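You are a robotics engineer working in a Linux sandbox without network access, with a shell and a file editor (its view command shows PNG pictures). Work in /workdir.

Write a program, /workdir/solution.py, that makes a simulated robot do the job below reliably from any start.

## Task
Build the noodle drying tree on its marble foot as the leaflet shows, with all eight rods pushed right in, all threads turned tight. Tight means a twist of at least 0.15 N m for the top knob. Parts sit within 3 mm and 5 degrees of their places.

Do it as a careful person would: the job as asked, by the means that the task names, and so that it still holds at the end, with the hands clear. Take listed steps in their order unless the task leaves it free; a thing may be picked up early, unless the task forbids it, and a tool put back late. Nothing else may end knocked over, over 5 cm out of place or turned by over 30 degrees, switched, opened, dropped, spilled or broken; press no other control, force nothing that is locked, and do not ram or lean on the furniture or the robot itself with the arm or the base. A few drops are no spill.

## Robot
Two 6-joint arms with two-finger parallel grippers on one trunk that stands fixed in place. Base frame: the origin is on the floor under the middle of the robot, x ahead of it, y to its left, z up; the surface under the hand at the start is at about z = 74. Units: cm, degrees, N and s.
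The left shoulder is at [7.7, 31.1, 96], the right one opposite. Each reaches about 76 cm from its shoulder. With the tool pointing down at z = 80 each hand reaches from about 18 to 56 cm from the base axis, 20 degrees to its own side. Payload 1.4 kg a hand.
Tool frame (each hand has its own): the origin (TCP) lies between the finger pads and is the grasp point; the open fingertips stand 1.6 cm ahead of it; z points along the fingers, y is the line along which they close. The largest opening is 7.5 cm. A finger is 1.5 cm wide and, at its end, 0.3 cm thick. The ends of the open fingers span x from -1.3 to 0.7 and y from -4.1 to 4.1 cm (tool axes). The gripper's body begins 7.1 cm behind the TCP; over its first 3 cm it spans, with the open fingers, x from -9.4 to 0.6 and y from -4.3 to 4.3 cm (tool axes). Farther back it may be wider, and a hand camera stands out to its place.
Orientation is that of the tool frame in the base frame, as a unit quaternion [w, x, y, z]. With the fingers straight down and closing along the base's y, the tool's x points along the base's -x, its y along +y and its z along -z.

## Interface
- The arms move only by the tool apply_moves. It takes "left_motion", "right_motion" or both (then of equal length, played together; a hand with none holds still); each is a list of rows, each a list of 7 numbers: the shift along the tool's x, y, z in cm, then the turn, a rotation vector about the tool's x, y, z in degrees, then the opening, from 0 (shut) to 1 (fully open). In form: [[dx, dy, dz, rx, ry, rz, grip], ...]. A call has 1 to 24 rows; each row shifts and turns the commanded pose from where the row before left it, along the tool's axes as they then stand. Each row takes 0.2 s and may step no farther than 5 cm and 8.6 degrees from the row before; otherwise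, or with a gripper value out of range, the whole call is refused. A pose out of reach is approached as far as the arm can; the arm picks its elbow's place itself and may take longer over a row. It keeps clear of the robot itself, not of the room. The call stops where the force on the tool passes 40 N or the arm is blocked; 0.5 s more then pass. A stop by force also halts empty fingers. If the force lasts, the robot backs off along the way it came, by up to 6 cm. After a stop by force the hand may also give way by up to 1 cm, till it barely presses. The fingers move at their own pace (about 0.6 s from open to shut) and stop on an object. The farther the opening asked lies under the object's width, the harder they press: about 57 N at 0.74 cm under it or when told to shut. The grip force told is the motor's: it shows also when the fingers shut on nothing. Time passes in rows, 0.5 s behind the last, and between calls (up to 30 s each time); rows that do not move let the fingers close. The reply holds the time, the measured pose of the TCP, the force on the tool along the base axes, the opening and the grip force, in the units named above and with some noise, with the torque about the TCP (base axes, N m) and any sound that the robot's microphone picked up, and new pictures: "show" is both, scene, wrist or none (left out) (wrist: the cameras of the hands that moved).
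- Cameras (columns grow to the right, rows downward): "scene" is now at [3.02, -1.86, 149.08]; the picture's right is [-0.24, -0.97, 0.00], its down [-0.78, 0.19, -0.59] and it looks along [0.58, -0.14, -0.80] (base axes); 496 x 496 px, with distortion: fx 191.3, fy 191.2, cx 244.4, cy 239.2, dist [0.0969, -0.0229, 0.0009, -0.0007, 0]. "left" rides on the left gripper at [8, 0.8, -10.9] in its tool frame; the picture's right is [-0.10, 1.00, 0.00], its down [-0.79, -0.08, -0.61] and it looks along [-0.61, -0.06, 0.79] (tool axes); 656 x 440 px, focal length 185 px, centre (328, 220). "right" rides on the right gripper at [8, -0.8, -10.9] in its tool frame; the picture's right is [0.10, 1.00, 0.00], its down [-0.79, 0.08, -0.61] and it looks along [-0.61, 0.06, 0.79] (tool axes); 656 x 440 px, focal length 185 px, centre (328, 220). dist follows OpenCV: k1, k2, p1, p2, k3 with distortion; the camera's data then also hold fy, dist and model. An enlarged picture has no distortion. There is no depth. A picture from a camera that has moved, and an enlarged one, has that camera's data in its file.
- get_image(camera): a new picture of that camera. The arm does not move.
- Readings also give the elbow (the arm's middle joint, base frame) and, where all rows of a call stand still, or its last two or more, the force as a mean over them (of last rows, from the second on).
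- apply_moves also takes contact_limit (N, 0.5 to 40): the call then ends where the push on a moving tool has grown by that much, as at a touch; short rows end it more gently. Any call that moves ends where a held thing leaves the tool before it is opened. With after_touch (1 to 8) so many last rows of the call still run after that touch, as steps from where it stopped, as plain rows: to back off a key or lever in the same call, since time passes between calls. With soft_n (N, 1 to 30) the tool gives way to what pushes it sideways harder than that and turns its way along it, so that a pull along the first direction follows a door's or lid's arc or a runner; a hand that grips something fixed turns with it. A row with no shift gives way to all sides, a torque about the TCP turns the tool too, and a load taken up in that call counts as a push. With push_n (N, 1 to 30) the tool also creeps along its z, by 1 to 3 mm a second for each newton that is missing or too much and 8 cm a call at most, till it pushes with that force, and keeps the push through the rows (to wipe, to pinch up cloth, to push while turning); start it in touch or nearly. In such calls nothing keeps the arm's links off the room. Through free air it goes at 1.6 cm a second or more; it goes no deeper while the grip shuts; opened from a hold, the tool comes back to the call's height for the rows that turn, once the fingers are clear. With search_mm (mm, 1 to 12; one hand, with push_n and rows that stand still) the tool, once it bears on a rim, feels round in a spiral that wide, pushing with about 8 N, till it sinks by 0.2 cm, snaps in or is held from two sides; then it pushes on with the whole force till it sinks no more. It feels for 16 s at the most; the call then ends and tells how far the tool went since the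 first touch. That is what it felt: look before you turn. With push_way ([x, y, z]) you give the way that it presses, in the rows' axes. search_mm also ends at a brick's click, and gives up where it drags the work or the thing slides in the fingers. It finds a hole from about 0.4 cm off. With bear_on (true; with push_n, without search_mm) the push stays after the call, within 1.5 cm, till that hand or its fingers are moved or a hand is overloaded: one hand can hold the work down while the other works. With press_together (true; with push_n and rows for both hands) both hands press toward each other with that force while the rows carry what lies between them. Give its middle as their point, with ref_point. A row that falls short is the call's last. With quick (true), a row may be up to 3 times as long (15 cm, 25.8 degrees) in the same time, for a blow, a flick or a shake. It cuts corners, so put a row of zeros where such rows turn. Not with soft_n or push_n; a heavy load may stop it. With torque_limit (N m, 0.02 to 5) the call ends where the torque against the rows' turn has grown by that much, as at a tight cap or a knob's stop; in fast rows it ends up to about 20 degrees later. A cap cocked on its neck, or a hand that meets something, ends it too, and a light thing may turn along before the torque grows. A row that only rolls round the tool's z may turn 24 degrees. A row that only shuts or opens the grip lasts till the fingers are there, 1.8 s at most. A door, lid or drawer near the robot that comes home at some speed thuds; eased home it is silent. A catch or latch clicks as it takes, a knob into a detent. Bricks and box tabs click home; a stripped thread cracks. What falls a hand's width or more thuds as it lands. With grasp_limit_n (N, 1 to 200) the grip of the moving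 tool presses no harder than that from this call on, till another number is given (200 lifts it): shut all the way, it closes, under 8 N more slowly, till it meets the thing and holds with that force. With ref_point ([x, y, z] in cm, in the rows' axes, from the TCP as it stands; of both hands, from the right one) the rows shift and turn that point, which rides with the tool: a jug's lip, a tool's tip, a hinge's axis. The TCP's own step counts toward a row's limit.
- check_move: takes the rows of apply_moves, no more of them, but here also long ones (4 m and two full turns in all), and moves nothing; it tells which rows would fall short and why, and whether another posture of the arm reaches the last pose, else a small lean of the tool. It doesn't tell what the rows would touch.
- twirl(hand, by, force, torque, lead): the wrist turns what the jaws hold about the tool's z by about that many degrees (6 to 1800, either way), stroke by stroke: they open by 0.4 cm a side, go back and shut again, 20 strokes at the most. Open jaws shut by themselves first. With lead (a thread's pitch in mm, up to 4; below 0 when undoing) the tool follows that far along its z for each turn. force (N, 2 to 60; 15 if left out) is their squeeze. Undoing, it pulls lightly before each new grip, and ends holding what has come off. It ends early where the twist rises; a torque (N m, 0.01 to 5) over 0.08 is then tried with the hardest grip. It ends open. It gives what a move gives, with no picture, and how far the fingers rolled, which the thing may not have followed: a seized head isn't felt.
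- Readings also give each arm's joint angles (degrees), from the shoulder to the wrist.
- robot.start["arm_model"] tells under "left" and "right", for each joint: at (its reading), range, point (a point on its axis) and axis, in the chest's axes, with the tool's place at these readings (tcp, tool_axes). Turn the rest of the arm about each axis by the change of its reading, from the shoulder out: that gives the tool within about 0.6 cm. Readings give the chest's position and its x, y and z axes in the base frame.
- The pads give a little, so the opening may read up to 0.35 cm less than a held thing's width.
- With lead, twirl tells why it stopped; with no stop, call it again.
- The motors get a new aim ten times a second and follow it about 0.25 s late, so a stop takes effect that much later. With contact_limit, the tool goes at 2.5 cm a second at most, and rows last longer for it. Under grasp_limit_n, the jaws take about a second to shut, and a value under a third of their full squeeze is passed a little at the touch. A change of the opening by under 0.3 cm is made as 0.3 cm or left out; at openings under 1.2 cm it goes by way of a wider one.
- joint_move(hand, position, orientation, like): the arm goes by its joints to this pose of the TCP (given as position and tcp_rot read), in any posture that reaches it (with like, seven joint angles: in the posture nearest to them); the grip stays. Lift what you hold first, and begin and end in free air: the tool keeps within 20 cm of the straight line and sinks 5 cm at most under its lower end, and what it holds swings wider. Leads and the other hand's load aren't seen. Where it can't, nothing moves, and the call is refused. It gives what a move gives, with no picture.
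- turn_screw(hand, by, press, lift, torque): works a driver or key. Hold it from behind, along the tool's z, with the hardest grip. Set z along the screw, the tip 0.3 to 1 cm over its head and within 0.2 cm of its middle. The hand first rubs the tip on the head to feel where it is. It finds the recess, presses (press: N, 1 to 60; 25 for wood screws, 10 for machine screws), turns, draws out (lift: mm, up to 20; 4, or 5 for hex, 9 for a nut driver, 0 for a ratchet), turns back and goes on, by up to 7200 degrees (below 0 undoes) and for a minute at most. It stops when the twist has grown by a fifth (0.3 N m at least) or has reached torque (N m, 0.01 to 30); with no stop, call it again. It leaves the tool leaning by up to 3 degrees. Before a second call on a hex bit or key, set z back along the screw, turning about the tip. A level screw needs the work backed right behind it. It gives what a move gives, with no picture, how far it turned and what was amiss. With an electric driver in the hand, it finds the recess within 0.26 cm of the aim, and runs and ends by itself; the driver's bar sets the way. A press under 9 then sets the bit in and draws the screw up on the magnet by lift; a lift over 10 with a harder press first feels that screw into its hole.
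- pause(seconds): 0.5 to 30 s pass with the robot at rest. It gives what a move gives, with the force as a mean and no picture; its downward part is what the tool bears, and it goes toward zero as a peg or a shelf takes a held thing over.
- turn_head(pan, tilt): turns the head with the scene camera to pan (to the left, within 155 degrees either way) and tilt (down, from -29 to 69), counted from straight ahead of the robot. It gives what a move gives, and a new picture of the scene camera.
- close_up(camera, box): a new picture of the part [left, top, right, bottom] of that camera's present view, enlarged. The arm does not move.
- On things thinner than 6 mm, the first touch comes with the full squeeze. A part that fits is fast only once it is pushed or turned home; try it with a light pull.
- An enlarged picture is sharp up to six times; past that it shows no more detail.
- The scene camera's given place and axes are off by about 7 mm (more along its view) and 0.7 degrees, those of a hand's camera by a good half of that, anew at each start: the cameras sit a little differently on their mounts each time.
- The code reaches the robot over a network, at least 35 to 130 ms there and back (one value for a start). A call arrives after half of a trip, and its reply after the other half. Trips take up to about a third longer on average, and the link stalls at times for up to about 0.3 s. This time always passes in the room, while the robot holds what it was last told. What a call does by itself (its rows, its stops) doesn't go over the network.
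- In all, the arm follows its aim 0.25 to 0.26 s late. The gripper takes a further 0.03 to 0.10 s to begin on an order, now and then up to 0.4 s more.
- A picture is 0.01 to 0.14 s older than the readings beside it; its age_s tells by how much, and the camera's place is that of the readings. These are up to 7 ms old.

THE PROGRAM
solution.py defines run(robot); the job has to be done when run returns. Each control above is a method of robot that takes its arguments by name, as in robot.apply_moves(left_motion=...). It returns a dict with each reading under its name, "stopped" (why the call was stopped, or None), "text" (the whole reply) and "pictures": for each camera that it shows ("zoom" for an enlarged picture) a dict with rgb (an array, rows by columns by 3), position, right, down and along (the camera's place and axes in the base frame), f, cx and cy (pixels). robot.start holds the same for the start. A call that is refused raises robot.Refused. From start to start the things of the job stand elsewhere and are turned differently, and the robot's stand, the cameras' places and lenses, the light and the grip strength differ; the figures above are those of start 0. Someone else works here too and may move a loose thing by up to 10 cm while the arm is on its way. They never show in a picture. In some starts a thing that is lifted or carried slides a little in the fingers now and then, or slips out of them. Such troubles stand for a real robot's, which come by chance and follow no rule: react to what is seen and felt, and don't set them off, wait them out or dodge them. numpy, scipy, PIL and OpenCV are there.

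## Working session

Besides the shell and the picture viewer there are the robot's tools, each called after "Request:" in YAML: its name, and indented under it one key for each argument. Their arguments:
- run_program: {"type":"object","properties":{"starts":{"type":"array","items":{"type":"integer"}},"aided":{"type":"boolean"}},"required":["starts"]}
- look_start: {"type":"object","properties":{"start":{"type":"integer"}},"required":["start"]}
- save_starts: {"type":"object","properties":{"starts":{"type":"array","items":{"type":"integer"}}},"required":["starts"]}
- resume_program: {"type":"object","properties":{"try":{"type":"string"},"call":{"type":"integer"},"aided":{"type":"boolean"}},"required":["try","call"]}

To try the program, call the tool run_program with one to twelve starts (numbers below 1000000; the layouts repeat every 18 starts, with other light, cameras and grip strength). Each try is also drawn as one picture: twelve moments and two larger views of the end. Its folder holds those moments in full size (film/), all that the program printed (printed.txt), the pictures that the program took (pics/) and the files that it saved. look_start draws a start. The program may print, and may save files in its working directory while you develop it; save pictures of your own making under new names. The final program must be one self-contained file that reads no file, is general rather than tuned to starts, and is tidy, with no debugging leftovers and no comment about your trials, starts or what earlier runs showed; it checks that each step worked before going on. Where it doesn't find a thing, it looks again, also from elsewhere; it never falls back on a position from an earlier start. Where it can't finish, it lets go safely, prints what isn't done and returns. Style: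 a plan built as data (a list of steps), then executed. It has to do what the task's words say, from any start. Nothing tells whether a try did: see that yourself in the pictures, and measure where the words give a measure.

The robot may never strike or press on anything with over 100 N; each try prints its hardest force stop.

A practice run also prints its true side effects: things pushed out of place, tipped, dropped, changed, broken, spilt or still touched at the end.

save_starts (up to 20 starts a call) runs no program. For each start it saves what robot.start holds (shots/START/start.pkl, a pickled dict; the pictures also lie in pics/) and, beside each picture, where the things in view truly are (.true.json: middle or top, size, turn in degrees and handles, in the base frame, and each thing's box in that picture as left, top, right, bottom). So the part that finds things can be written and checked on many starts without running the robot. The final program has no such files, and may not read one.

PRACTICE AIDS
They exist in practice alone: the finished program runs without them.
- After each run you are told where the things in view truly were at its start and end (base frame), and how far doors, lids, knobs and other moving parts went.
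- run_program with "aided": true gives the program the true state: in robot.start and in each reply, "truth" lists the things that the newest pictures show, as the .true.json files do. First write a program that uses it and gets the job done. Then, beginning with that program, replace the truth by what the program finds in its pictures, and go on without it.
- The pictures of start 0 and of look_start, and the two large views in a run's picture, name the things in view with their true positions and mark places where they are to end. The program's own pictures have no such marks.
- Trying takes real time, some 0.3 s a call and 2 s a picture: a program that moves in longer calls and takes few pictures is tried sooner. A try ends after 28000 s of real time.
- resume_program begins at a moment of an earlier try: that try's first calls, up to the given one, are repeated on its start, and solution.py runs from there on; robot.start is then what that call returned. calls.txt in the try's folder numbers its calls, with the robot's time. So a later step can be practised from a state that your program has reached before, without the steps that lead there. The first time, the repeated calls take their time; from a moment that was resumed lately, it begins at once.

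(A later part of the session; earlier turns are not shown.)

```bash
cd /workdir; cat src/d_kin.py src/e_belief.py src/f_plan.py
```

```text
# ---------------------------------------------------------------- the arms' kinematics

SIDE = {'left': 1, 'right': -1}
UPPER_ARM, FOREARM, WRIST, HAND = 26.4, (24.5, 6.0), 7.4, (16.63, 4.4)
JOINT_LOW = np.array([-148, -88, 2, -88, 2, -118.0])
JOINT_HIGH = np.array([173, 118, 175, 88, 178, 118.0])
STRAIGHT = np.degrees(np.arctan2(FOREARM[1], FOREARM[0]))    # the elbow's reading with the arm stretched
FOLDING = np.array([0, -0.5, 1, -0.5, 0, 0])                 # how the joints go as the arm draws in
TOOL_AXES = np.array([[0, 0, 1], [0, 1, 0], [-1, 0, 0.0]])
DOWN = np.diag([-1.0, 1.0, -1.0])


def arm_base(hand):
    return np.array([6.0, 30.0 * SIDE[hand], 96.0])


def joint_axes(hand):
    side = SIDE[hand]
    return np.array([-side * Z, Y, Y, Y, side * Z, -side * X])


@functools.cache
def joint_terms(hand):
    """Each joint's transform, as the terms that go with 1, the angle's sine and its versine."""
    terms = np.zeros((3, 6, 4, 4))
    places = [arm_base(hand), (2, 0, 0), (0, 0, UPPER_ARM), (FOREARM[0], 0, FOREARM[1]), WRIST * X, 0 * X]
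    for k, (place, axis) in enumerate(zip(places, joint_axes(hand))):
        cross = np.cross(np.eye(3), axis)
        terms[0, k], terms[1, k, :3, :3], terms[2, k, :3, :3] = pose(place), cross, cross @ cross
    return terms


def links(hand, q):
    """The frames after each of the six joints, and the tool's; q may hold rows of postures."""
    angles = np.radians(q - np.array([0, 0, 90, 0, 90, 0]))[..., None, None]
    fixed, sine, versine = joint_terms(hand)
    steps = np.moveaxis(fixed + np.sin(angles) * sine + (1 - np.cos(angles)) * versine, -3, 0)
    return list(itertools.accumulate([*steps, pose((HAND[0], 0, -HAND[1]), TOOL_AXES)], np.matmul))


def joints_for(hand, T):
    """Joint angles that put the tool at T; beyond the arm's length the elbow's goes negative."""
    side = SIDE[hand]
    wrist = apply(T, (-HAND[1], 0, -HAND[0])) - arm_base(hand)
    swing = heading(wrist)
    axes = rot(-swing * Z) @ T[:3, :3] @ TOOL_AXES.T
    pitch = wrap(np.degrees(np.arctan2(-axes[2, 0], axes[0, 0])) - 45) + 45
    yaw = np.degrees(np.arcsin(np.clip(axes[1, 0], -1, 1)))
    roll = np.degrees(np.arctan2(-axes[1, 2], axes[1, 1]))
    out = np.hypot(wrist[0], wrist[1]) - 2 - WRIST * np.cos(np.radians(pitch))
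    up = wrist[2] + WRIST * np.sin(np.radians(pitch))
    span, fore = np.hypot(out, up), np.hypot(*FOREARM)
    bend = np.arccos(np.clip((span ** 2 - UPPER_ARM ** 2 - fore ** 2) / (2 * UPPER_ARM * fore), -1, 1))
    shoulder = np.degrees(np.arctan2(out, up) - np.arctan2(fore * np.sin(bend),
                                                           UPPER_ARM + fore * np.cos(bend)))
    elbow = STRAIGHT + np.degrees(bend) - 20 * max(0.0, span - UPPER_ARM - fore)
    return np.array([-side * swing, shoulder, elbow, pitch - shoulder - elbow + 90,
                     90 + side * yaw, -side * roll])


def slack(q):
    """Degrees that the joints have to spare; elbow and wrist are to stay bent."""
    return float(min((q - JOINT_LOW).min(), (JOINT_HIGH - q).min(), (q[2] - 28) / 2,
                     q[4] - 12, 168 - q[4]))


def aimed(p, bearing=0.0, pitch=0.0, roll=0.0):
    """Tool pose at p: fingers down, raised by pitch toward the bearing, then rolled."""
    return pose(p, rot(Z * bearing) @ rot(-Y * pitch) @ DOWN @ rot(Z * roll))


def jacobian(hand, q, point):
    """Motion of a point that rides with the tool, in metres and radians, per radian of each joint."""
    frames = np.array(links(hand, q)[:6])
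    axes = np.einsum('kij,kj->ki', frames[:, :3, :3], joint_axes(hand))
    return np.hstack([np.cross(axes, point - frames[:, :3, 3]) / 100, axes]).T
# ---------------------------------------------------------------- what is known, and how well

LINK_MASSES = [(1, (0, 0, 13), 1.3), (2, (12, 0, 4), 1.0), (3, (4, 0, 2), 0.45),
               (4, (2, 0, 0), 0.4), (5, (8, 0, -1), 0.8)]
# An arm's errors: six joint offsets, the sag of four joints, a shift of the tool that the joints share,
# and a nudge that holds only nearby.
ZEROS, SAG, SHIFT, LASTING, LOCAL = slice(0, 6), slice(6, 10), slice(10, 13), slice(0, 13), slice(13, 19)
ARM_DOUBT = np.r_[0.7, 0.6, 0.7, 3.0, 2.2, 3.0, 0.03, 0.1, 0.15, 0.4, [0.17] * 3, [0.06] * 3, [0.16] * 3]
USUAL_SAG = np.array([0.03, 0.11, 0.35, 0.65])
WORK_SPOT = np.array([34.0, 0, -11])    # from the shoulder; there the errors of place about cancel


def mount(hand):
    """Where a hand's camera is meant to sit in the tool frame."""
    side = SIDE[hand]
    return frame((8, 0.8 * side, -10.9), (-0.6085, -0.0596 * side, 0.791), (-0.0975 * side, 0.995, 0))


def gravity_torques(hand, q):
    frames = np.array(links(hand, q)[:6])
    axes = np.einsum('kij,kj->ki', frames[:, :3, :3], joint_axes(hand))
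    torques = np.zeros(6)
    for link, centre, mass in LINK_MASSES:
        levers = apply(frames[link], centre) - frames[:link + 1, :3, 3]
        torques[:link + 1] += (np.cross(levers, -0.0981 * mass * Z) * axes[:link + 1]).sum(axis=1)
    return torques


def lever(arm):
    """Turns a nudge about one point into the same nudge about a point that far away."""
    matrix = np.eye(6)
    matrix[:3, 3:] = np.radians(np.cross(np.eye(3), arm).T)
    return matrix


def joint_rates(hand, q, point):
    """The nudge of the tool about a point for a degree of each joint."""
    return jacobian(hand, q, point) * np.repeat([np.radians(100), 1], 3)[:, None]


def error_terms(hand, q):
    """Degrees by which each joint is off its reading for a unit of each lasting error."""
    rates = joint_rates(hand, q, links(hand, q)[-1][:3, 3])
    shifts = np.linalg.solve(rates.T @ rates + 1e-5 * np.eye(6), rates[:3].T)
    return np.hstack([np.eye(6), np.diag(gravity_torques(hand, q))[:, 1:5], shifts])


def usual_errors(hand):
    """Mean and covariance of an arm's errors before anything has been seen."""
    spot_at, mix = arm_base(hand) + WORK_SPOT, np.eye(len(ARM_DOUBT))
    q = joints_for(hand, aimed(spot_at))
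    mix[SHIFT, :SAG.stop] = -joint_rates(hand, q, spot_at)[:3] @ error_terms(hand, q)[:, :SAG.stop]
    return mix[:, SAG] @ USUAL_SAG, mix @ np.diag(ARM_DOUBT ** 2) @ mix.T


class Belief:
    """A Kalman filter over the arms' errors and the poses of cameras and things.

    Each pose is kept relative to a parent: the room, the head, a hand or another thing.
    """

    def __init__(self):
        self.values, self.slots, self.parents, self.cov = {}, {}, {}, np.zeros((0, 0))
        self.motors, self.terms, self.head = {}, {}, np.eye(4)
        for hand in SIDE:
            self.put(hand, *usual_errors(hand))
            self.put(hand + ' camera', mount(hand), doubt(0.35, 0.3), hand)
        self.put('scene camera', np.eye(4), doubt((0.5, 0.5, 1.1), 0.5), 'head')

    def __getitem__(self, name):
        """The pose of something in the room."""
        if name is None or name == 'head':
            return self.head if name else np.eye(4)
        if name in SIDE:
            return nudged(links(name, self.joints(name))[-1], self.values[name][LOCAL])
        return self[self.parents[name]] @ self.values[name]

    def joint_errors(self, hand, motors):
        return error_terms(hand, motors) @ self.values[hand][LASTING]

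    def joints(self, hand):
        return self.motors[hand] + self.terms[hand] @ self.values[hand][LASTING]

    def rough_motors(self, hand, T, joints):
        """About what the motors read when the tool is at T; near a straight elbow the shift counts for more."""
        plain = joints_for(hand, pose(-self.values[hand][SHIFT]) @ T)
        bend, plain_bend = joints[2] - STRAIGHT, plain[2] - STRAIGHT
        read_bend = (bend + np.sqrt(max(2 * plain_bend * abs(plain_bend) - bend ** 2, 0))) / 2
        return plain + FOLDING * (read_bend - plain_bend) - self.values[hand][ZEROS] - (0, 0.5, 0.6, 0.3, 0, 0)

    def motors_for(self, hand, T):
        """What the motors read when the tool truly is at T."""
        T = nudged(T, -self.values[hand][LOCAL])
        joints = joints_for(hand, T)
        motors = rough = self.rough_motors(hand, T, joints)
        for _ in range(3):
            motors = np.clip(joints - self.joint_errors(hand, motors), rough - 3, rough + 3)
        return motors

    def moved(self, hand, motors):
        """Take in new motor readings; the farther the arm went, the less its local error holds."""
        kept = np.exp(-norm(motors - self.motors.get(hand, motors)) / 60)
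        self.motors[hand], self.terms[hand] = motors, error_terms(hand, motors)
        local = np.arange(len(self.cov))[self.slots[hand]][LOCAL]
        self.values[hand][LOCAL] *= kept
        self.cov[local] *= kept
        self.cov[:, local] *= kept
        self.cov[local, local] += (1 - kept ** 2) * ARM_DOUBT[LOCAL] ** 2

    def put(self, name, value, cov, parent=None):
        """Enter something anew, unrelated to all else."""
        if name not in self.slots:
            self.slots[name] = slice(len(self.cov), len(self.cov) + len(cov))
            self.cov = np.pad(self.cov, (0, len(cov)))
        slot = self.slots[name]
        self.cov[slot], self.cov[:, slot] = 0, 0
        self.values[name], self.parents[name], self.cov[slot, slot] = value, parent, cov

    def loosen(self, name, cov):
        """Allow for a thing having moved; cov is given in the room's axes."""
        slot, back = self.slots[name], twice(self[self.parents[name]]).T
        self.cov[slot, slot] += back @ cov @ back.T

    def rates(self, name, point):
        """The nudge about a point that something undergoes for a unit of each unknown."""
        rates = np.zeros((6, len(self.cov)))
        while name in self.slots:
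            carry = lever(point - self[name][:3, 3])
            if name in SIDE:
                joints = joint_rates(name, self.joints(name), point)
                rates[:, self.slots[name]] = np.hstack([joints @ self.terms[name], carry])
            else:
                rates[:, self.slots[name]] = carry @ twice(self[self.parents[name]])
            name = self.parents[name]
        return rates

    def between(self, name, other):
        point = self[name][:3, 3]
        return self.rates(name, point) - self.rates(other, point)

    def doubt(self, name, other=None):
        """Covariance of where something is in relation to something else."""
        rates = self.between(name, other)
        return rates @ self.cov @ rates.T + doubt(0.002, 0.01)

    def attach(self, name, parent):
        """From now on a thing goes with a new parent."""
        change = np.eye(len(self.cov))
        change[self.slots[name]] = twice(self[parent]).T @ self.between(name, parent)
        self.cov = change @ self.cov @ change.T
        self.values[name], self.parents[name] = inv(self[parent]) @ self[name], parent

    def relate(self, name, other, T, information, noise=0.0):
        """Take in that something is at T, supposing that the other is where it is believed to be."""
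        rates, miss = self.between(name, other), offset(T, self[name])
        shared = self.cov @ rates.T
        gain = shared @ information @ np.linalg.inv(np.eye(6) + (rates @ shared + noise) @ information)
        step = gain @ miss
        self.cov -= gain @ shared.T
        self.cov = (self.cov + self.cov.T) / 2
        for key, value in self.values.items():
            part = step[self.slots[key]]
            self.values[key] = nudged(value, part) if value.ndim == 2 else value + part
# ---------------------------------------------------------------- room for the arms

ARM_SOLIDS = [(1, block((-4.5, 4.5), (-5.5, 5.5), (0, 31))), (2, block((-4, 28), (-4.5, 4.5), (0.5, 10.5))),
              (3, block((-4, 11), (-4.5, 4.5), (-4, 7.5)))]
CAMERA_SOLIDS = [block((6.6, 10), (-2.2, 2.2), (-14, -10.6)), block((-2, 7), (-1.4, 1.4), (-13, -11.8))]


def surface_points(solids, spacing=1.0):
    """Points along the lines between each solid's corners."""
    points = []
    for solid in solids:
        for a, b in itertools.combinations(solid.points, 2):
            points.append(np.linspace(a, b, 2 + int(norm(b - a) / spacing)))
    points = np.vstack(points)
    return points[np.unique((points / (0.7 * spacing)).round(), axis=0, return_index=True)[1]]


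def grid(xs, ys, zs):
    return np.stack(np.meshgrid(xs, ys, zs), axis=-1).reshape(-1, 3)


# The plate under the arms and the head's mast, with the margin that the arms keep from them.
TRUNK = np.vstack([grid([16.9], np.arange(-44, 44.1, 0.5), [78.7, 82.3, 86.0]),
                   grid(np.arange(-6, 16, 2.0), np.arange(-44, 45, 2.0), [86.0]),
                   grid([-1.5], [-3.0, 0, 3.0], np.arange(88, 150, 2.0))])
LINK_RADIUS, GRAZE = 5.0, 0.25
WAY_LOW, WAY_HIGH = JOINT_LOW + (4, 4, 43, 4, 14, 4), JOINT_HIGH - (4, 4, 6, 4, 14, 4)


@functools.cache
def part_points(kind):
    if kind == 'leaflet':
        a, b, _, d = SHAPES[kind].solids[0].points[:4]
        return a + grid(np.linspace(0, 1, 22), np.linspace(0, 1, 30), [0])[:, :2] @ [b - a, d - a]
    return surface_points(SHAPES[kind].solids[1 if 'board' in kind else 0:], 1.5 if kind == 'foot' else 0.6)


@dataclass
class Room:
    """What an arm has to keep clear of: points, and slabs given as (pose of the top, half sizes)."""
    points: np.ndarray
    slabs: list

    def height(self, points):
        """For each row of points, how far the nearest is from the table and the slabs."""
        least = points[..., 2] - TABLE
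        for top, halves in self.slabs:
            local = apply(inv(top), points)
            beside = (np.abs(local[..., :2]) - halves).max(axis=-1)
            least = np.minimum(least, np.maximum(local[..., 2], beside))
        return least.min(axis=-1)

    def drop(self, points):
        """How far some points may sink till one rests on the table or well inside a slab."""
        least = points[:, 2].min() - TABLE
        for top, halves in self.slabs:
            local = apply(inv(top), points)
            over = np.all(np.abs(local[:, :2]) + 0.8 * (min(halves) > 3) < halves, axis=1)
            least = local[over, 2].min(initial=least)
        return least


class Body:
    """An arm with its hand at one opening and what it holds, as convex pieces.

    At work on a part, the fingers may come much nearer to things than the rest, and graze what it lies on.
    """

    def __init__(self, hand, gap, load=None, at_work=False):
        *tips, palm, wrist = gripper_shape(round(gap, 1)).solids
        if load is not None:
            kind, grip = load
            tips.append(Convex(apply(grip, SHAPES[kind].corners())))
        self.hand = hand
        self.groups = [(6, tips, 2.5 if at_work else 1.0), (6, [palm, wrist] + CAMERA_SOLIDS, 1.0)]
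        self.groups += [(link, [solid], 1.0) for link, solid in ARM_SOLIDS]
        self.corners = [np.vstack([solid.points for solid in solids]) for _, solids, _ in self.groups]

    def clearances(self, postures, room, enough=4.0):
        frames, least = links(self.hand, np.asarray(postures)), np.full(len(postures), enough)
        for (link, solids, weight), corners in zip(self.groups, self.corners):
            axes, places = frames[link][:, :3, :3], frames[link][:, :3, 3]
            if link == 6:
                world = corners @ axes.transpose(0, 2, 1) + places[:, None]
                least = np.minimum(least, weight * (room.height(world) + GRAZE * (weight > 1)))
                for a, b in (frames[0][:, :3, 3] - 10 * Z, frames[0][:, :3, 3]), (frames[1][:, :3, 3], frames[2][:, :3, 3]):
                    least = np.minimum(least, from_segments(world, a, b) - LINK_RADIUS)
            low, high = corners.min(axis=0), corners.max(axis=0)
            middles, radius = axes @ (low + high) / 2 + places, norm(high - low) / 2 + enough
            points = room.points[within(room.points, middles.min(axis=0), middles.max(axis=0), radius)]
            rows, columns = np.nonzero(cdist(middles, points) < radius)
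            local = np.einsum('ki,kij->kj', points[columns] - places[rows], axes[rows])
            for solid in solids:
                near = within(local, solid.low, solid.high, enough / weight)
                np.minimum.at(least, rows[near], weight * solid.distance(local[near]))
        return least

    def clearance(self, q, room):
        return float(self.clearances([q], room)[0])

    def points(self, q):
        frames = links(self.hand, q)
        return np.vstack([apply(frames[link], surface_points(solids, 2.0)) for link, solids, _ in self.groups])


def within(points, low, high, margin):
    return np.all((points > low - margin) & (points < high + margin), axis=1)


def from_segments(points, a, b):
    """For each row of points, how far the nearest is from that row's segment."""
    points, run = points - a[:, None], (b - a)[:, None]
    share = np.clip((points * run).sum(axis=-1, keepdims=True) / (run ** 2).sum(axis=-1, keepdims=True), 0, 1)
    return np.linalg.norm(points - share * run, axis=-1).min(axis=1)


def joint_steps(a, b, degrees):
    travel = np.abs(b - a) @ (1.6, 1.4, 1.2, 0.8, 0.7, 0.5)
    return np.linspace(a, b, 2 + int(travel / degrees))[1:]


def route(body, start, goal, room, errors):
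    """Corners of a free way in joint space, as wide of everything as may be; or None.

    errors are rows of degrees by which the joints may be off their readings on the way.
    """
    ends = np.array([start, goal])
    low = np.maximum(ends.min(axis=0) - (25, 35, 35, 45, 45, 60), WAY_LOW + errors.max(axis=0, initial=0))
    high = np.minimum(ends.max(axis=0) + (25, 15, 25, 35, 45, 60), WAY_HIGH + errors.min(axis=0, initial=0))
    at_ends = body.clearances(ends, room) - 0.15

    def free(margin, a, b):
        postures = joint_steps(a, b, 2.5)
        needed = np.minimum((at_ends + 0.02 * margin * cdist(postures, ends, 'cityblock')).min(axis=1), margin)
        return all((body.clearances(postures[k::4], room, margin) >= needed[k::4]).all()
                   for k in (3, 1, 0, 2) if k < len(postures))

    for margin, tries in ((2.5, 250), (1.6, 500), (0.9, 1500)):
        way = grown_way(body.hand, start, goal, low, np.maximum(low, high), functools.partial(free, margin), tries)
        if way is not None:
            return straightened(way, functools.partial(free, margin))
    return None


def grown_way(hand, start, goal, low, high, free, tries):
    """Grow trees of free steps from both ends till they meet; lifts and retreats are tried first."""
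    if free(start, goal):
        return [start, goal]
    rng = np.random.default_rng(1)
    trees = [[[start]], [[goal]]]
    for k in range(tries):
        own, other = trees[k % 2], trees[1 - k % 2]
        if k < 8 or k % 6 < 2:
            branch = own[rng.integers(len(own))]
            T = links(hand, branch[-1])[-1]
            away = rng.uniform(0, 8) * Z - rng.uniform(0, 6) * T[:3, 2] + rng.normal(0, min(k / 10, 3), 3)
            q = np.clip(joints_for(hand, pose(away) @ T), low, high)
        else:
            target = rng.uniform(low, high)
            branch = min(own, key=lambda way: norm(way[-1] - target))
            q = branch[-1] + (target - branch[-1]) * min(1, rng.uniform(8, 45) / norm(target - branch[-1]))
        if free(branch[-1], q):
            own.append(branch + [q])
            meeting = min(other, key=lambda way: norm(way[-1] - q))
            if free(q, meeting[-1]):
                way = own[-1] + meeting[::-1]
                return way[::-1] if k % 2 else way
    return None


def straightened(way, free):
    for _ in range(3):
        way = [way[0]] + [q for a, b in zip(way, way[1:]) for q in ((a + b) / 2, b)]
        kept, k = [way[0]], 0
        while k < len(way) - 1:
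            k = next(j for j in range(len(way) - 1, k, -1) if j == k + 1 or free(way[k], way[j]))
            kept.append(way[k])
        way = kept
    return way
```

```bash
cd /workdir; cat src/g_arm.py src/h_cell.py src/i_watch.py
```

```text
# ---------------------------------------------------------------- moving an arm

BASE_PLAY = 0.1
CATCH_UP = 1.0    # degrees by which a joint's error can change in the time of a row
STIFFNESS = np.array([80, 80, 80, 10, 10, 10.0])
FRICTION = np.array([0.07, 0.33, 0.14, 0.15, 0.17, 0.27])


class Trouble(Exception):
    """A step did not work out."""


class Missing(Trouble):
    """A thing is nowhere to be found, or cannot be reached."""


class Lost(Trouble):
    """A part is not where it was believed to be."""

    def __init__(self, name, text):
        super().__init__(text)
        self.name = name


class Slipped(Lost):
    """A part has left the fingers."""


class Arm:
    """One arm, moved by true tool poses; it makes up for its joints' friction and give."""

    def __init__(self, cell, hand):
        self.cell, self.hand, self.belief = cell, hand, cell.belief
        self.camera = hand + ' camera'
        self.opening, self.play, self.held = 1.0, 0.0, None
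        self.drift, self.bias = np.zeros(6), np.zeros(6)
        self.motors = self.command = None

    def read(self, reply):
        w, *xyz = reply[self.hand + '_tcp_rot']
        self.reading = pose(reply[self.hand + '_position'], Rotation.from_quat([*xyz, w]).as_matrix())
        self.gap = reply[self.hand + '_finger_gap']
        self.force, self.torque = (np.array(reply[self.hand + key]) for key in ('_wrist_force', '_ft_torque'))
        motors = joints_for(self.hand, self.reading)
        if self.command is None:
            self.command = self.reading
        else:
            self.play = float(np.clip(self.play - (motors - self.motors)[0], -BASE_PLAY, BASE_PLAY))
        self.motors = motors
        self.belief.moved(self.hand, motors + np.eye(6)[0] * self.play)

    @property
    def tool(self):
        return self.belief[self.hand]

    @property
    def joints(self):
        return joints_for(self.hand, self.tool)

    @property
    def grip(self):
        """Where the held thing is in the tool frame."""
        return self.belief.values[self.held]

    def body(self):
        load = (kind_of(self.held), self.grip) if self.held else None
        return Body(self.hand, max(self.gap, self.opening * OPEN), load)

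    def spare(self, T):
        """Degrees that the joints and their readings have to spare with the tool truly at T."""
        joints = joints_for(self.hand, T)
        if slack(joints) < 0:
            return slack(joints)
        motors = self.belief.rough_motors(self.hand, T, joints)
        return min(slack(joints), slack(motors), (2 * motors[2] - joints[2] - 22) / 2)

    def give(self, T, load, point):
        """How far the joints give way when the tool exerts a force and a torque at a point."""
        rates = jacobian(self.hand, joints_for(self.hand, T), apply(T, point))
        return np.degrees(rates.T @ np.r_[load, 0, 0, 0][:6] / STIFFNESS)

    def commands(self, poses, load=(0, 0, 0), point=(0, 0, 0)):
        """The commands under which the tool goes through these poses while it exerts a load."""
        commands, belief, last = [], self.belief, self.belief.motors[self.hand]
        for T in poses:
            q = belief.motors_for(self.hand, T)
            self.drift = np.clip(self.drift + (q - last) / 0.12, -1, 1)
            lead = self.bias + (FRICTION + np.eye(6)[0] * BASE_PLAY) * self.drift + self.give(T, load, point)
            change = np.abs(belief.joint_errors(self.hand, q) - belief.joint_errors(self.hand, last)).max()
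            commands.extend(links(self.hand, np.linspace(last, q, 2 + int(change / CATCH_UP))[1:] + lead)[-1])
            last = q
        return commands

    def rows(self, commands, step=3.5, degrees=8.0):
        """Rows that lead the command through these poses, on straight lines between them."""
        rows = []
        for goal in commands:
            d = offset(goal, self.command)
            count = int(max(norm(d[:3]) / step, norm(d[3:]) / degrees)) + 1
            for mark in [nudged(self.command, d * (k + 1) / count) for k in range(count)]:
                change = inv(self.command) @ mark
                row = np.round([*change[:3, 3], *rotvec(change)], 2)    # as the robot rounds it
                self.command = self.command @ pose(row[:3], rot(row[3:]))
                rows.append([*map(float, row), self.opening])
        return rows

    def drive(self, commands, step=3.5, degrees=8.0, **options):
        """Send the command through some poses; tell whether it got to the last."""
        rows = self.rows(commands, step, degrees)
        for k in range(0, len(rows), 24):
            reply = self.cell.call('apply_moves', **{self.hand + '_motion': rows[k:k + 24]}, **options)
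            if cut_short := bool(reply['stopped'] or 'out of reach' in reply['text']):
                self.stay(reply)
                break
        if self.held and not self.grips(self.held):
            name = self.release(None)
            raise Slipped(name, f'the {name} slipped out of the fingers')
        return not cut_short

    def stay(self, reply):
        """After a call that was cut short, make the pose that it ended at the commanded one."""
        self.command, self.bias = self.reading, np.zeros(6)
        position, orientation, like = (list(reply[self.hand + key]) for key in ('_position', '_tcp_rot', '_joint angles'))
        with contextlib.suppress(self.cell.robot.Refused):
            self.cell.call('joint_move', hand=self.hand, position=position, orientation=orientation, like=like)

    def grips(self, name):
        return self.gap > HOLDING[kind_of(name)].width - 0.6

    def release(self, parent):
        """Note that the held part now goes with something else."""
        name, self.held = self.held, None
        self.belief.attach(name, parent)
        return name

    def move(self, *poses, load=(0, 0, 0), point=(0, 0, 0), **options):
        return self.drive(self.commands(poses, load, point), **options)

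    def glide(self, T, step=1.5, **options):
        """Go to T on a straight line."""
        start, d = self.tool, offset(T, self.tool)
        count = int(max(norm(d[:3]) / step, norm(d[3:]) / 6)) + 1
        return self.move(*(nudged(start, d * (k + 1) / count) for k in range(count)), **options)

    def learn(self, T):
        """In free air, what a move to T fell short by is added to the next ones."""
        short = self.belief.motors_for(self.hand, T) - self.belief.motors[self.hand]
        self.bias = np.clip(self.bias + 0.4 * short, -2, 2)

    def settle(self, T, point=(0, 0, 0), within=0.1, tries=4):
        """In free air, bring a point of the tool to where T puts it."""
        for _ in range(tries):
            d = offset(T @ pose(point), self.tool @ pose(point))
            if norm(d[:3]) < within and norm(d[3:]) < 0.4 + 3 * within:
                break
            self.glide(T)
            self.learn(T)

    def set_gap(self, gap, **options):
        self.opening = float(np.clip(gap / OPEN, 0, 1))
        return self.drive([self.command], **options)

    def way_to(self, T):
        """Tool poses on a way to T that keeps clear of everything known."""
        start, goal = self.joints, joints_for(self.hand, T)
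        errors = np.array([start - self.motors, goal - self.belief.motors_for(self.hand, T)])
        way = route(self.body(), start, goal, self.cell.room(self), errors)
        if way is None:
            raise Trouble(f'no free way for the {self.hand} arm')
        poses = [self.tool]
        for a, b in zip(way, way[1:]):
            fine = [links(self.hand, q)[-1] for q in joint_steps(a, b, 1.0)]
            for this, following in zip(fine, fine[1:] + [None]):
                d = offset(following, poses[-1]) if following is not None else np.full(6, np.inf)
                if norm(d[:3]) > 3.3 or norm(d[3:]) > 7.5:
                    poses.append(this)
        return poses[1:]

    def travel(self, T):
        for _ in range(3):
            self.move(*self.way_to(T), step=4.5, degrees=8.5)
            if norm(offset(T, self.tool)[:3]) < 2.5 and norm(offset(T, self.tool)[3:]) < 8:
                return self.learn(T)
        raise Trouble(f'the {self.hand} arm was held up')
# ---------------------------------------------------------------- the robot and its cameras

SHARP_ZOOM = 6


def stated_camera(picture):
    return frame(picture['position'], picture['along'], np.array(picture['right'], float))


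class Cell:
    """The robot together with what it knows of the things around it."""

    def __init__(self, robot):
        self.robot, self.belief = robot, Belief()
        self.arms = {hand: Arm(self, hand) for hand in SIDE}
        self.found, self.unsure, self.furniture, self.table = [], set(), TRUNK, None
        self.tried = {}    # for each part, the grasps with which it has been taken or missed
        self.lenses = {name + ' camera': picture for name, picture in robot.start['pictures'].items()}
        self.belief.head = stated_camera(self.lenses['scene camera'])
        for arm in self.arms.values():
            arm.read(robot.start)
        self.gains = {camera: self.white_balance(camera) for camera in self.lenses}

    def call(self, control, **arguments):
        reply = getattr(self.robot, control)(**arguments)
        if 'left_position' in reply:
            for arm in self.arms.values():
                arm.read(reply)
        return reply

    def other(self, arm):
        return next(a for a in self.arms.values() if a is not arm)

    def enter(self, name, T, cov):
        if name not in self.found:
            self.found.append(name)
        self.belief.put(name, T, cov)

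    def forget(self, name):
        if name in self.found:
            self.found.remove(name)
            self.belief.attach(name, None)

    def knows(self, name):
        return name is None or name in SIDE or (name in self.found and self.knows(self.belief.parents[name]))

    @property
    def things(self):
        return [name for name in self.found if self.knows(name)]

    def room(self, arm=None, moved=None):
        """All that an arm may run into; without an arm, all that stands on the table.

        moved gives other poses to suppose for some things, or None to suppose them gone.
        """
        poses = {name: self.belief[name] for name in self.things if self.belief.parents[name] not in SIDE}
        poses = {name: T for name, T in (poses | (moved or {})).items() if T is not None}
        points = [apply(T, part_points(kind_of(name))) for name, T in poses.items()]
        if arm:
            points.append(self.other(arm).body().points(self.other(arm).joints))
        slabs = [(T @ top, halves) for name, T in poses.items() for top, halves in shape_of(name).slabs]
        return Room(np.vstack([self.furniture, *points]), slabs)

    def screens(self, camera, skip=()):
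        """What may hide a thing from a camera, and by how much to widen it."""
        screens = [(shape_of(name), self.belief[name], -0.3 if 'board' in name else 0.08)
                   for name in self.things if name not in skip]
        for arm in self.arms.values():
            if arm.hand not in skip:
                screens.append((gripper_shape(round(arm.gap, 1)), arm.tool, 0.12 if arm.camera == camera else 0.4))
        return screens + [(PLATE, np.eye(4), 0.2)]

    def in_sight(self, camera, name, share=0.2):
        """Whether, for all that is known, such a share of a thing shows to a camera."""
        view = View(self.lenses[camera], self.belief[camera], camera)
        self.prepare(view, name)
        points = apply(self.belief[name], shape_of(name).filling)
        return np.mean(view.inside(view.project(points)) & ~view.hidden(points)) > share

    def pixels(self, camera, points):
        """Where points show in a camera's plain picture, and that picture's size."""
        lens = self.lenses[camera]
        view, (k1, k2) = View(lens, self.belief[camera]), lens.get('dist', (0, 0))[:2]
        pixels = view.project(points) - view.centre
        r2 = np.minimum(((pixels / view.f) ** 2).sum(axis=1, keepdims=True), 2.5)
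        return view.centre + pixels * (1 + k1 * r2 + k2 * r2 ** 2), view.size

    def white_balance(self, camera):
        """The gains that give the table top, the greenest thing ahead, its own colour in a camera."""
        pixels, size = self.pixels(camera, grid(np.arange(20, 70.0), np.arange(-55, 50.0), [TABLE]))
        columns, rows = pixels[within(pixels, 0, size - 1, 0)].astype(int).T
        colours = cv2.blur(self.lenses[camera]['rgb'], (3, 3))[rows, columns] + 0.5
        colours = colours[within(colours[:, 1:2], 80, 252, 0)]
        if len(colours) < 200:
            return 1.0
        greenness = colours[:, 1] / colours[:, ::2].max(axis=1)
        gains = TABLE_COLOUR / np.median(colours[greenness > 0.94 * np.percentile(greenness, 85)], axis=0)
        gains /= gains.min()
        return gains if gains.max() < 1.35 else 1.0

    def zoom(self, camera, low, high):
        box = [int(round(v)) for v in (*low, *high)]
        picture = self.call('close_up', camera=camera.split()[0], box=box)['pictures']['zoom']
        return View(picture, self.belief[camera], camera, self.gains[camera])

    def snap(self, camera, points, margin=1.0):
        """An enlarged picture that takes in these points and a margin around them."""
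        pixels, size = self.pixels(camera, points)
        border = margin * self.lenses[camera]['f'] / cdist(points, [self.belief[camera][:3, 3]]).min()
        low, high = np.clip([pixels.min(axis=0) - border, pixels.max(axis=0) + border], 0, size)
        half = size * np.clip(((high - low) / size).max(), 1 / SHARP_ZOOM, 1) / 2
        middle = np.clip((low + high) / 2, half, size - half)
        return self.zoom(camera, middle - half, middle + half)

    def prepare(self, view, name):
        """Bring a picture's camera, and what may hide a thing in it, up to date."""
        view.camera, view.screens = self.belief[view.name] @ view.bend, self.screens(view.name, [name])

    def measure(self, view, name, near=None, least=0.4):
        """Fit a thing in a picture just taken and, if it is there, take that in.

        near is a pose with its doubt to start from, where the belief is too vague for that.
        """
        prior, cov = near or (self.belief[name], 2 * self.belief.doubt(name, view.name) + doubt(0.02, 0.1))
        self.prepare(view, name)
        fit = locate(view, shape_of(name), prior, cov)
        self.note(view, name, fit, prior)
        if fit.support < least or fit.count < 12:
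            return False
        noise = self.sight_noise(view, name, fit.pose)
        self.belief.relate(name, view.name, unbiased(fit, prior, cov).pose, fit.information, noise)
        return True

    def measure_others(self, view, name):
        """Take in whatever else lies on the table and shows well in a picture of a thing."""
        for other in self.things:
            if other not in (name, 'leaflet') and self.belief.parents[other] is None:
                self.prepare(view, other)
                points = view.visible(shape_of(other), self.belief[other])[0]
                if len(points) > (20 if other in STANDING else 90):
                    self.measure(view, other, least=0.65)

    @staticmethod
    def sight_noise(view, name, T):
        """What a fit can be off by because the drawn shape is not quite the real one."""
        seen = apply(T, view.visible(shape_of(name), T)[0])
        middle, size = seen.mean(axis=0), norm(np.ptp(seen, axis=0))
        sight = middle - view.camera[:3, 3]
        carry = lever(T[:3, 3] - middle)
        noise = doubt((0.012, 0.012, 0.012 + 0.04 * norm(sight) / size), 0.05 + 1.2 / size, frame(middle, sight))
        return carry @ noise @ carry.T

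    def look(self, camera, *names, points=None, margin=1.5, least=0.4):
        """Take one picture of some things, or of these points of them; tell which were there."""
        if points is None:
            points = np.vstack([apply(self.belief[name], shape_of(name).corners()) for name in names])
        view = self.snap(camera, points, margin)
        return [name for name in names if self.measure(view, name, least=least)]

    def calibrate_hand(self, arm):
        """Find how a hand's camera sits on its mount from where the open fingers show."""
        tips = np.array([(0.6, y, z) for y in (-5.5, 5.5) for z in (-3.5, 1.6)])
        view, tool = self.snap(arm.camera, apply(arm.tool, tips)), arm.tool
        cov = self.belief.doubt(arm.hand, arm.camera)
        fit = locate(view, gripper_shape(round(arm.gap, 1)), tool, cov)
        if fit.support > 0.6:
            noise = doubt((0.04, 0.01, 0.06), 0.3, tool)
            self.belief.relate(arm.hand, arm.camera, unbiased(fit, tool, cov).pose, fit.information, noise)
        return fit.support > 0.6

    def note_search(self, plan, sharp, name, mark, T):
        pass

    def note(self, view, name, fit, prior):
        pass
# ---------------------------------------------------------------- looking with a free hand

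def rest_pose(hand):
    bearing = 65 * SIDE[hand]
    return aimed(arm_base(hand) + level(bearing) * 29 + 2 * Z, bearing, 15)


def rest(arm):
    if norm(offset(rest_pose(arm.hand), arm.tool)[:3]) > 3:
        arm.travel(rest_pose(arm.hand))


def vantages(arm, point, distances):
    """Tool poses from which the hand's camera has the point in view, clear of the fingers."""
    camera, bearing = mount(arm.hand)[:3, 3], heading(point - arm_base(arm.hand))
    for distance, pitch, swing, aside in itertools.product(
            distances, range(0, 91, 15), range(-75, 76, 15), (0, -28, 28)):
        ahead = camera + distance * rot(X * aside) @ rot(Y * -14) @ Z
        yield aimed(point, bearing + swing, pitch) @ pose(-ahead)


def watch(cell, arm, points, dislike, skip=(), distances=(24, 31), stay=0.3):
    """Bring a free hand to where its camera sees the points; dislike prices a line of sight."""
    middle, screens = points.mean(axis=0), cell.screens(None, [*skip, arm.hand])
    body, room, choices = arm.body(), cell.room(arm), []
    for k, T in enumerate([arm.tool, *vantages(arm, middle, distances)]):
        if arm.spare(T) > 3:
            eye = View(cell.lenses[arm.camera], T @ cell.belief.values[arm.camera])
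            if eye.inside(eye.project(points), 25).all():
                sight = middle - eye.camera[:3, 3]
                cost = dislike(unit(sight)) + norm(sight) / 25 + 2.5 * np.exp(-(arm.spare(T) - 2) / 7)
                choices.append((cost - stay * (k == 0), k, T, eye.camera[:3, 3]))
    best = (np.inf, None, None)
    for cost, k, T, eye in sorted(choices, key=lambda c: c[:2]):
        if cost < best[0] and body.clearance(joints_for(arm.hand, T), room) > (2.5 if k else 1.5):
            hidden = np.zeros(len(points), bool)
            for shape, place, grow in screens + [(gripper_shape(round(arm.gap, 1)), T, 0.1)]:
                hidden |= shape.hides(place, points, eye, grow + 0.3)
            best = min(best, (cost + 3 * hidden.mean(), k, T), key=lambda c: c[0])
    if best[1]:
        arm.travel(best[2])
    return best[1] is not None


def across(axis, other):
    """Prices a line of sight that is to run across another and a little against an axis."""
    return lambda sight: 2 * (sight @ unit(other)) ** 2 + 2 * (sight @ axis + 0.25) ** 2


def along(direction):
    return lambda sight: 3 * (1 - sight @ unit(direction))
```

```bash
cd /workdir; cat src/i_xfind.py src/j_hold.py
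```

```text
# ---------------------------------------------------------------- finding things on the table

UNMISTAKABLE, LOOK_ALIKES = ('stick', 'red hub', 'dark hub', 'post'), ('knob', 'spacer')
PARTS = UNMISTAKABLE + LOOK_ALIKES
RODS = tuple(f'rod {k + 1}' for k in range(len(RACK)))
REACHED = np.array([(14, -76), (80, 58)])
FARTHEST = 66    # no part is looked for farther ahead than this
BLIND_SPOT = np.array([20, -30, TABLE])    # the plate hides the table's near edge from the head
# The least marks with the scene camera and with a hand's camera, where they are not the usual ones.
LEAST_MARKS = {'rod': (0.45, 0.62), 'post': (0.5, 0.6), 'spacer': (0.62, 0.68), 'knob': (0.5, 0.5),
               'rod board': (0.62, 0.55)}


def scene_from_above(cell):
    """All of the table that the arms reach, from the scene camera's enlarged pictures."""
    for arm in cell.arms.values():
        rest(arm)
    points = grid(np.arange(14, 72, 2.0), np.arange(-76, 60, 2.0), [TABLE + 1])
    pixels, size = cell.pixels('scene camera', points)
    pixels, side = pixels[within(pixels, 0, size, 0)], size[0] // SHARP_ZOOM + 1
    tiles = np.unique((pixels - pixels.min(axis=0)) // (side - 9), axis=0)
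    lows = np.clip(pixels.min(axis=0) + tiles * (side - 9) - 4, 0, size - side).astype(int)
    return view_from_above([cell.zoom('scene camera', low, low + side) for low in lows], *REACHED)


def take_in(cell, view, name, T):
    """Enter a thing that shows at T in a picture."""
    kind, standing = kind_of(name), name in STANDING
    if standing:
        height = TABLE - shape_of(name).corners()[:, 2].min()
        level_pose = frame((*T[:2, 3], height), Z, T[:3, 0])
        cell.enter(name, level_pose, doubt((5, 5, 0.05), (0.1, 0.1, 20)))
    else:
        drop = cell.room().drop(apply(T, part_points(kind)))
        drop, height = (drop, 0.08 if lies_flat(T) else 0.15) if abs(drop) < 0.8 else (0, 0.6)
        cell.enter(name, shift(z=-drop) @ T, lying_doubt(kind, T, 5, height, tilt_doubt(kind, T), 20))
    if not cell.measure(view, name, (T, lying_doubt(kind, T, 0.1, 0.4, tilt_doubt(kind, T) / 2, 1)), 0.2):
        cell.enter(name, T, lying_doubt(kind, T, 0.7, 0.5, tilt_doubt(kind, T), 4))


def seek(cell, plan, name, sharp=None, guesses=()):
    """Search a view from above for a thing, apart from where others are."""
    kind = kind_of(name)
    cell.forget(name)
    for view in filter(None, (plan, sharp)):
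        cell.prepare(view, name)
    for other in set(cell.things) - plan.crossed:
        cross_out(plan, other, cell.belief[other])
        plan.crossed.add(other)
    places = plan.at_level(np.indices(plan.size)[:, ::8, ::8].T, TABLE)
    allowed = (cell.table.distance(places) < -2.5) & ((places[..., 0] < FARTHEST) | (kind == 'leaflet'))
    return search(plan, kind, cv2.resize(np.uint8(allowed), plan.size) > 0, cell.room(), sharp, guesses)


def spot(cell, plan, name, sharp=None, guesses=()):
    """Enter a thing if it shows in a view from above."""
    kind, found = kind_of(name), seek(cell, plan, name, sharp, guesses)
    cell.note_search(plan, sharp, name, found.mark, found.pose)
    if found.mark < LEAST_MARKS.get(kind, (0.55, 0.55))[bool(sharp)]:
        return False
    backward = kind == 'post board' and found.pose[0, 1] < 0
    take_in(cell, sharp or plan, name, found.pose @ turn(Z, 180 * backward))
    cell.unsure.add(name)
    return True


def note_clutter(cell, plan, top):
    """Big things on the table that are no part of the job, and bear none, are kept clear of as well."""
    patches, parts = top & ~plan.tint('green'), np.zeros_like(top)
    for name in cell.things:
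        if name in STANDING:
            patches &= ~footprint(plan, name, cell.belief[name], 2 * int(SCALE))
        else:
            parts |= footprint(plan, name, cell.belief[name], 0)
    patches = cv2.morphologyEx(np.uint8(patches), cv2.MORPH_OPEN, np.ones((int(9 * SCALE),) * 2))
    labels = cv2.connectedComponents(patches)[1]
    patches[np.isin(labels, np.unique(labels[parts]))] = 0
    stride = int(2 * SCALE)
    patches = cv2.dilate(patches, np.ones((int(5 * SCALE),) * 2))[::stride, ::stride]
    places = plan.at_level(np.argwhere(patches)[:, ::-1] * stride, TABLE)
    cell.furniture = np.vstack([TRUNK, places + 2 * Z, places + 5 * Z])


def survey(cell):
    """Find the table, the foot, the boards, the leaflet and the parts with the scene camera."""
    plan = scene_from_above(cell)
    top = table_top(plan)
    if top.mean() < 0.2:
        raise Trouble('the table was not found')
    rim = plan.at_level(cv2.convexHull(np.argwhere(top[::4, ::4])[:, ::-1].astype(np.int32))[:, 0] * 4, TABLE)
    behind_plate = PLATE.hides(np.eye(4), rim * (1, 0, 1) - X / 2, plan.camera[:3, 3], 0.2)
    rim = np.vstack([rim, rim[behind_plate] - 6 * X])
    cell.table = Convex(np.vstack([rim - 50 * Z, rim + 50 * Z]))
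    for name in STANDING:
        spot(cell, plan, name)
    for name, slot in zip(RODS, RACK if cell.knows('rod board') else ()):
        cell.prepare(plan, name)
        found = sighting(plan, 'rod', cell.belief['rod board'] @ slot)
        if found.mark > 0.33:
            take_in(cell, plan, name, frame(found.pose[:3, 3], found.pose[:3, 2], Z))
    for name in UNMISTAKABLE:
        spot(cell, plan, name)
    for name in sorted(LOOK_ALIKES, key=lambda name: -seek(cell, plan, name).mark):
        spot(cell, plan, name)
    note_clutter(cell, plan, top)


def scan(cell, name, middle, radius, sight=-Z, guesses=()):
    """Search the table around a place with a hand's camera."""
    points = middle + grid((-radius, radius), (-radius, radius), [0])
    for arm in sorted(cell.arms.values(), key=lambda a: norm(arm_base(a.hand) - middle)):
        if not arm.held:
            rest(cell.other(arm))
            if watch(cell, arm, np.vstack([points, [middle] * 4]), along(sight), skip=[name], stay=0):
                view = cell.snap(arm.camera, points)
                cell.measure_others(view, name)
                plan = view_from_above([view], middle[:2] - radius - 4, middle[:2] + radius + 4)
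                return spot(cell, plan, name, view, guesses)
    return False


def inspect(cell, name):
    """Look closely at how a thing lies, if need be also from the side; tell whether it is there."""
    shape, guess = shape_of(name), cell.belief[name]
    middle, radius = apply(guess, shape.middle), np.linalg.norm(shape.corners() - shape.middle, axis=1).max()
    for sight in (-Z, Y * np.sign(middle[1]) - Z):
        if scan(cell, name, middle, 0.8 * radius + 3, sight, [guess]):
            cell.unsure.discard(name)
            return True
    cell.forget(name)
    return False


def find(cell, name):
    """Make sure of where a thing is; if need be, look for it all over the table with the hands."""
    last = apply(cell.belief[name], shape_of(name).middle) if name in cell.belief.values else BLIND_SPOT
    if cell.knows(name) and (name not in cell.unsure or inspect(cell, name)):
        return
    for other in LOOK_ALIKES if name in LOOK_ALIKES else ():
        if cell.knows(other) and other in cell.unsure:
            inspect(cell, other)
    if spot(cell, scene_from_above(cell), name) and inspect(cell, name):
        return
    if scan(cell, name, np.r_[last[:2], TABLE + 1], 13) and inspect(cell, name):
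        return
    places = grid((20, 37, 54), np.arange(-56, 57, 16), [TABLE + 1])
    for place in sorted(places, key=lambda p: norm(p - last) + 15 * (p[0] > 20)):
        if cell.table.distance(place) < 0 and scan(cell, name, place, 11) and inspect(cell, name):
            return
    raise Missing(f'the {name} was not found')


def calibrate(cell, arm):
    """Learn the errors of an arm and its camera by looking at the foot from three sides."""
    rest(cell.other(arm))
    cell.calibrate_hand(arm)
    bearing, seen = heading(cell.belief['foot'][:3, 3] - arm_base(arm.hand)), []
    for swing, dip in ((0, 75), (45, 45), (-45, 45)):
        corners = apply(cell.belief['foot'], shape_of('foot').corners())
        watch(cell, arm, corners, along(rot(Z * (bearing + swing)) @ rot(Y * dip) @ X), skip=['foot'], stay=0)
        seen += cell.look(arm.camera, 'foot')
    if len(seen) < 2:
        raise Lost('foot', 'the foot is not where it was')
    cell.unsure.discard('foot')
# ---------------------------------------------------------------- ways to hold a part

@dataclass(frozen=True)
class Holding:
    """How a kind of part may be held: lean from its axis, height on it, depth short of the TCP."""
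    width: float
    leans: tuple
    heights: tuple
    depths: tuple
    turns: int = 4
    length: float = 0.0    # given where either end may be up
    skews: tuple = (0,)    # degrees by which the fingers may be askew of its faces as they shut
    ends: tuple = ()       # further heights, good enough only for moving it about

    @functools.cache
    def twins(self, flips=True):
        """The moves that leave the part looking the same."""
        twins = [turn(Z, 360 * k / self.turns) for k in range(self.turns)]
        if self.length and flips:
            twins += [S @ shift(z=self.length) @ turn(Y, 180) for S in twins]
        return twins


UPRIGHT_LEANS = (35, 25, 15, 45, 55, 65, 80, 95, 110, 125, 0, -15, -30, -45, -60, -75, -90, -110)
LONG_LEANS = (65, 58, 75, 85, 95, 105, 120, -60, -80, -100, -120)
SKEWS = (0, -7, 7, -13, 13)
HUB_HOLDING = Holding(6.0, (35, 25, 15, 45, 55, 70, 90, 0, -15, -30), (1.7,), (0.2, 0.6, 1.0), length=HUB_HEIGHT)
HOLDING = {
    'stick': Holding(1.0, LONG_LEANS, (8, 7, 9.5, 11), (0.7, 1.0, 1.3), skews=SKEWS, ends=(1.4, 3, 5, 12.8)),
    'post': Holding(2.4, LONG_LEANS, (9, 8, 10.5, 12, 13.5), (0.7, 1.0, 1.3), skews=SKEWS, ends=(4, 6)),
    'dark hub': HUB_HOLDING, 'red hub': HUB_HOLDING,
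    'spacer': Holding(2.6, UPRIGHT_LEANS[:-2], (2.0,), (0.2, 0.6, 1.0), length=SPACER_HEIGHT),
    'knob': Holding(3.25, UPRIGHT_LEANS, (2.1,), (0.0, 0.4, 0.8), turns=24),
    'rod': Holding(1.0, (75, 60, 90, 105, 118, 130, -75, -60, -95), (7.5, 6, 9.5, 5), (0.7, 1.25),
                   turns=24, length=ROD_LENGTH, ends=(1.2, 3)),
}
HOVER, RETREAT = 5.0, 3.5


def above(T, distance):
    """A tool pose drawn away from the table, halfway between straight up and straight back."""
    return pose(distance * unit(Z - T[:3, 2])) @ T


def drawn_back(T, seat):
    """A tool pose drawn back from a part in its seat, but never toward what bears the part."""
    way, axis = -T[:3, 2], seat[:3, 2]
    return pose(RETREAT * unit(way - min(0, way @ axis) * axis)) @ T


def gap_for(name):
    return min(OPEN, HOLDING[kind_of(name)].width + 1.6)


@functools.cache
def grasps_of(kind, anyhow):
    """Tool poses in a part's frame, each with a cost; the first of each list is liked best.

    With anyhow, those are given too that are good enough only for moving the part about.
    """
    holding, grasps = HOLDING[kind], []
    palm = gripper_shape(OPEN).solids[-2:] + CAMERA_SOLIDS
    proper = list(itertools.product(holding.leans, holding.heights, holding.depths))
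    makeshift = itertools.product(range(-150, 151, 15), holding.heights + holding.ends, (*holding.depths[-1:], 1.45))
    for lean, height, depth in dict.fromkeys([*proper, *makeshift] if anyhow else proper):
        cost = min(abs(lean - holding.leans[0]) / 60, 0.9) + abs(height - holding.heights[0]) / 8
        cost += (lean, height, depth) not in proper
        grasp = shift(z=height) @ aimed((0, 0, 0), 0, lean) @ shift(z=-depth)
        if min(solid.distance(apply(inv(grasp), part_points(kind))).min() for solid in palm) > 0.3:
            grasps.append((cost + abs(depth - holding.depths[0]) / 2, grasp))
    return grasps


class Reach:
    """What the ways of handling one part cost one arm, with the other arm out of the way."""

    def __init__(self, cell, arm, name, moved=None):
        self.arm, self.name, self.holding = arm, name, HOLDING[kind_of(name)]
        self.body = Body(arm.hand, gap_for(name), at_work=True)
        self.room = cell.room(moved={name: None, **(moved or {})})
        self.eye = mount(arm.hand)[:3, 3]
        self.tried = [grasp for hand, grasp in cell.tried.get(name, ()) if hand == arm.hand]

    def cheapest(self, choices, limit=np.inf):
        """Of (cost, tool poses, label) choices, the one that costs least, as (cost, label)."""
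        priced = []
        for cost, poses, label in choices:
            spare = self.arm.spare(poses[0])
            spare = min(spare, *map(self.arm.spare, poses[1:])) if spare > 2 else spare
            if spare > 2:
                priced.append((cost + 2.5 * np.exp(-(spare - 2) / 7), poses, label))
        best = (limit, None)
        for cost, poses, label in sorted(priced, key=lambda c: c[0]):
            if cost < best[0]:
                clearance = self.body.clearances([joints_for(self.arm.hand, T) for T in poses], self.room).min()
                cost += 2.5 * np.exp(-(clearance - 0.5) / 0.7) if clearance > 0.5 else np.inf
                best = (cost, label) if cost < best[0] else best
        return best if best[1] is not None else (np.inf, None)

    def taking(self, place, grasp, limit=np.inf):
        """The best twin and skew for taking the part at a place, or setting it down there, with a grasp."""
        ways = itertools.product(self.holding.twins(), self.holding.skews)
        poses = [(place @ S @ turn(Z, skew) @ grasp, S, skew) for S, skew in ways]
        choices = [(2 * abs(T[2, 1]) + abs(skew) / 20 + 3 * self.is_blind(T), [T, above(T, HOVER)], (S, skew))
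                   for T, S, skew in poses if T[2, 2] < 0.1 and abs(T[2, 1]) < 0.45]
        return self.cheapest(choices, limit)

    def is_blind(self, T):
        """Whether the robot's plate comes between the hand's camera and the grasp point on the way to T."""
        eye = apply(T, self.eye) + 2 * Z
        return eye[0] < PLATE.solids[0].high[0] and PLATE.solids[0].hides(T[None, :3, 3] - Z, eye, 0.5)[0]

    def fitting(self, seat, stroke, grasp):
        """The best twin for fitting the part so held into its seat, and for drawing the hand back."""
        lift = pose((stroke + 2.5) * seat[:3, 2])
        poses = [(seat @ S @ grasp, S) for S in self.holding.twins(flips=False)]
        return self.cheapest([(0.0, [lift @ T, T, drawn_back(T, seat)], S) for T, S in poses])

    def grasps(self, price, anyhow=False):
        """The grasps for which a price is finite, with that added to their cost; those tried before cost more."""
        priced = [(cost + price(grasp)[0] + 0.8 * sum(angle(grasp[:3, 2], old[:3, 2]) < 8 for old in self.tried), grasp)
                  for cost, grasp in grasps_of(kind_of(self.name), anyhow)]
        return sorted((g for g in priced if np.isfinite(g[0])), key=lambda g: g[0])

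    def choose(self, place, grasps):
        """Of some priced grasps, the one that best suits a place as well."""
        best = Choice(np.inf)
        for cost, grasp in grasps:
            taking, way = self.taking(place, grasp, best.cost - cost) if cost < best.cost else (np.inf, None)
            if way:
                best = Choice(cost + taking, self.arm, self.name, place @ way[0], way[1], grasp)
        return best


@dataclass(order=True)
class Choice:
    """An arm, the pose of a part on the table, and the skew and grasp with which it is held there."""
    cost: float
    arm: Arm = field(default=None, compare=False)
    name: str = field(default=None, compare=False)
    place: np.ndarray = field(default=None, compare=False)
    skew: float = field(default=0.0, compare=False)
    grasp: np.ndarray = field(default=None, compare=False)


class Errand:
    """The grasps with which a kind of part can go into a seat, supposing that some things have moved."""

    def __init__(self, cell, name, seat, stroke, moved=None):
        self.cell, self.moved = cell, moved
        reaches = [Reach(cell, arm, name, moved) for arm in cell.arms.values()]
        self.grasps = {reach.arm: reach.grasps(functools.partial(reach.fitting, seat, stroke)) for reach in reaches}

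    def choose(self, name, place):
        return min(Reach(self.cell, arm, name, self.moved).choose(place, grasps) for arm, grasps in self.grasps.items())


def resting_turns(kind):
    """The ways in which a kind of part may be set down."""
    upright = [] if kind in ('stick', 'post', 'rod') else [0] if kind == 'knob' else [0, 30, 60]
    lying = [] if 'hub' in kind else range(0, 180 if HOLDING[kind].length else 360, 30)
    tilt = 81.5 if kind == 'knob' else 90
    return [rot(Z * way) for way in upright] + [rot(Z * way) @ rot(Y * tilt) for way in lying]


def free_places(cell, name, near):
    """Poses in which a part may be set down, well clear of all else; its rests and those near a point come first."""
    kind, room = kind_of(name), cell.room(moved={name: None})
    shape, things, kept = SHAPES[kind], KDTree(room.points[:, :2]), []
    board, rests = RESTS.get(kind, (None, ()))
    if rests and cell.knows(board):
        others = KDTree(cell.room(moved={name: None, board: None}).points)
        places = sorted((cell.belief[board] @ rest for rest in rests), key=lambda T: norm(T[:3, 3] - near))
        yield from (T for T in places if others.query(apply(T, part_points(kind)))[0].min() > 1.6)

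    def is_free(T):
        points = apply(T, part_points(kind))
        for top, halves in room.slabs:
            beside = (np.abs(apply(inv(top), points)[:, :2]) - halves).max(axis=1)
            if beside.min() < 1.5 and (beside.max() > -1.5 or min(halves) < 9):
                return False
        return cell.table.distance(points).max() < -6.5 and things.query(points[:, :2])[0].min() > 3.5

    for spot_at in sorted(grid(np.arange(24, 57, 2.0), np.arange(-50, 51, 2.0), [TABLE]), key=lambda p: norm(p - near)):
        if all(norm(spot_at - other) > 6 for other in kept):
            places = list(filter(is_free, (pose(spot_at, R) @ pose(-shape.middle) for R in resting_turns(kind))))
            kept += [spot_at] * bool(places)
            yield from (shift(z=-room.drop(apply(T, shape.corners()))) @ T for T in places)
```

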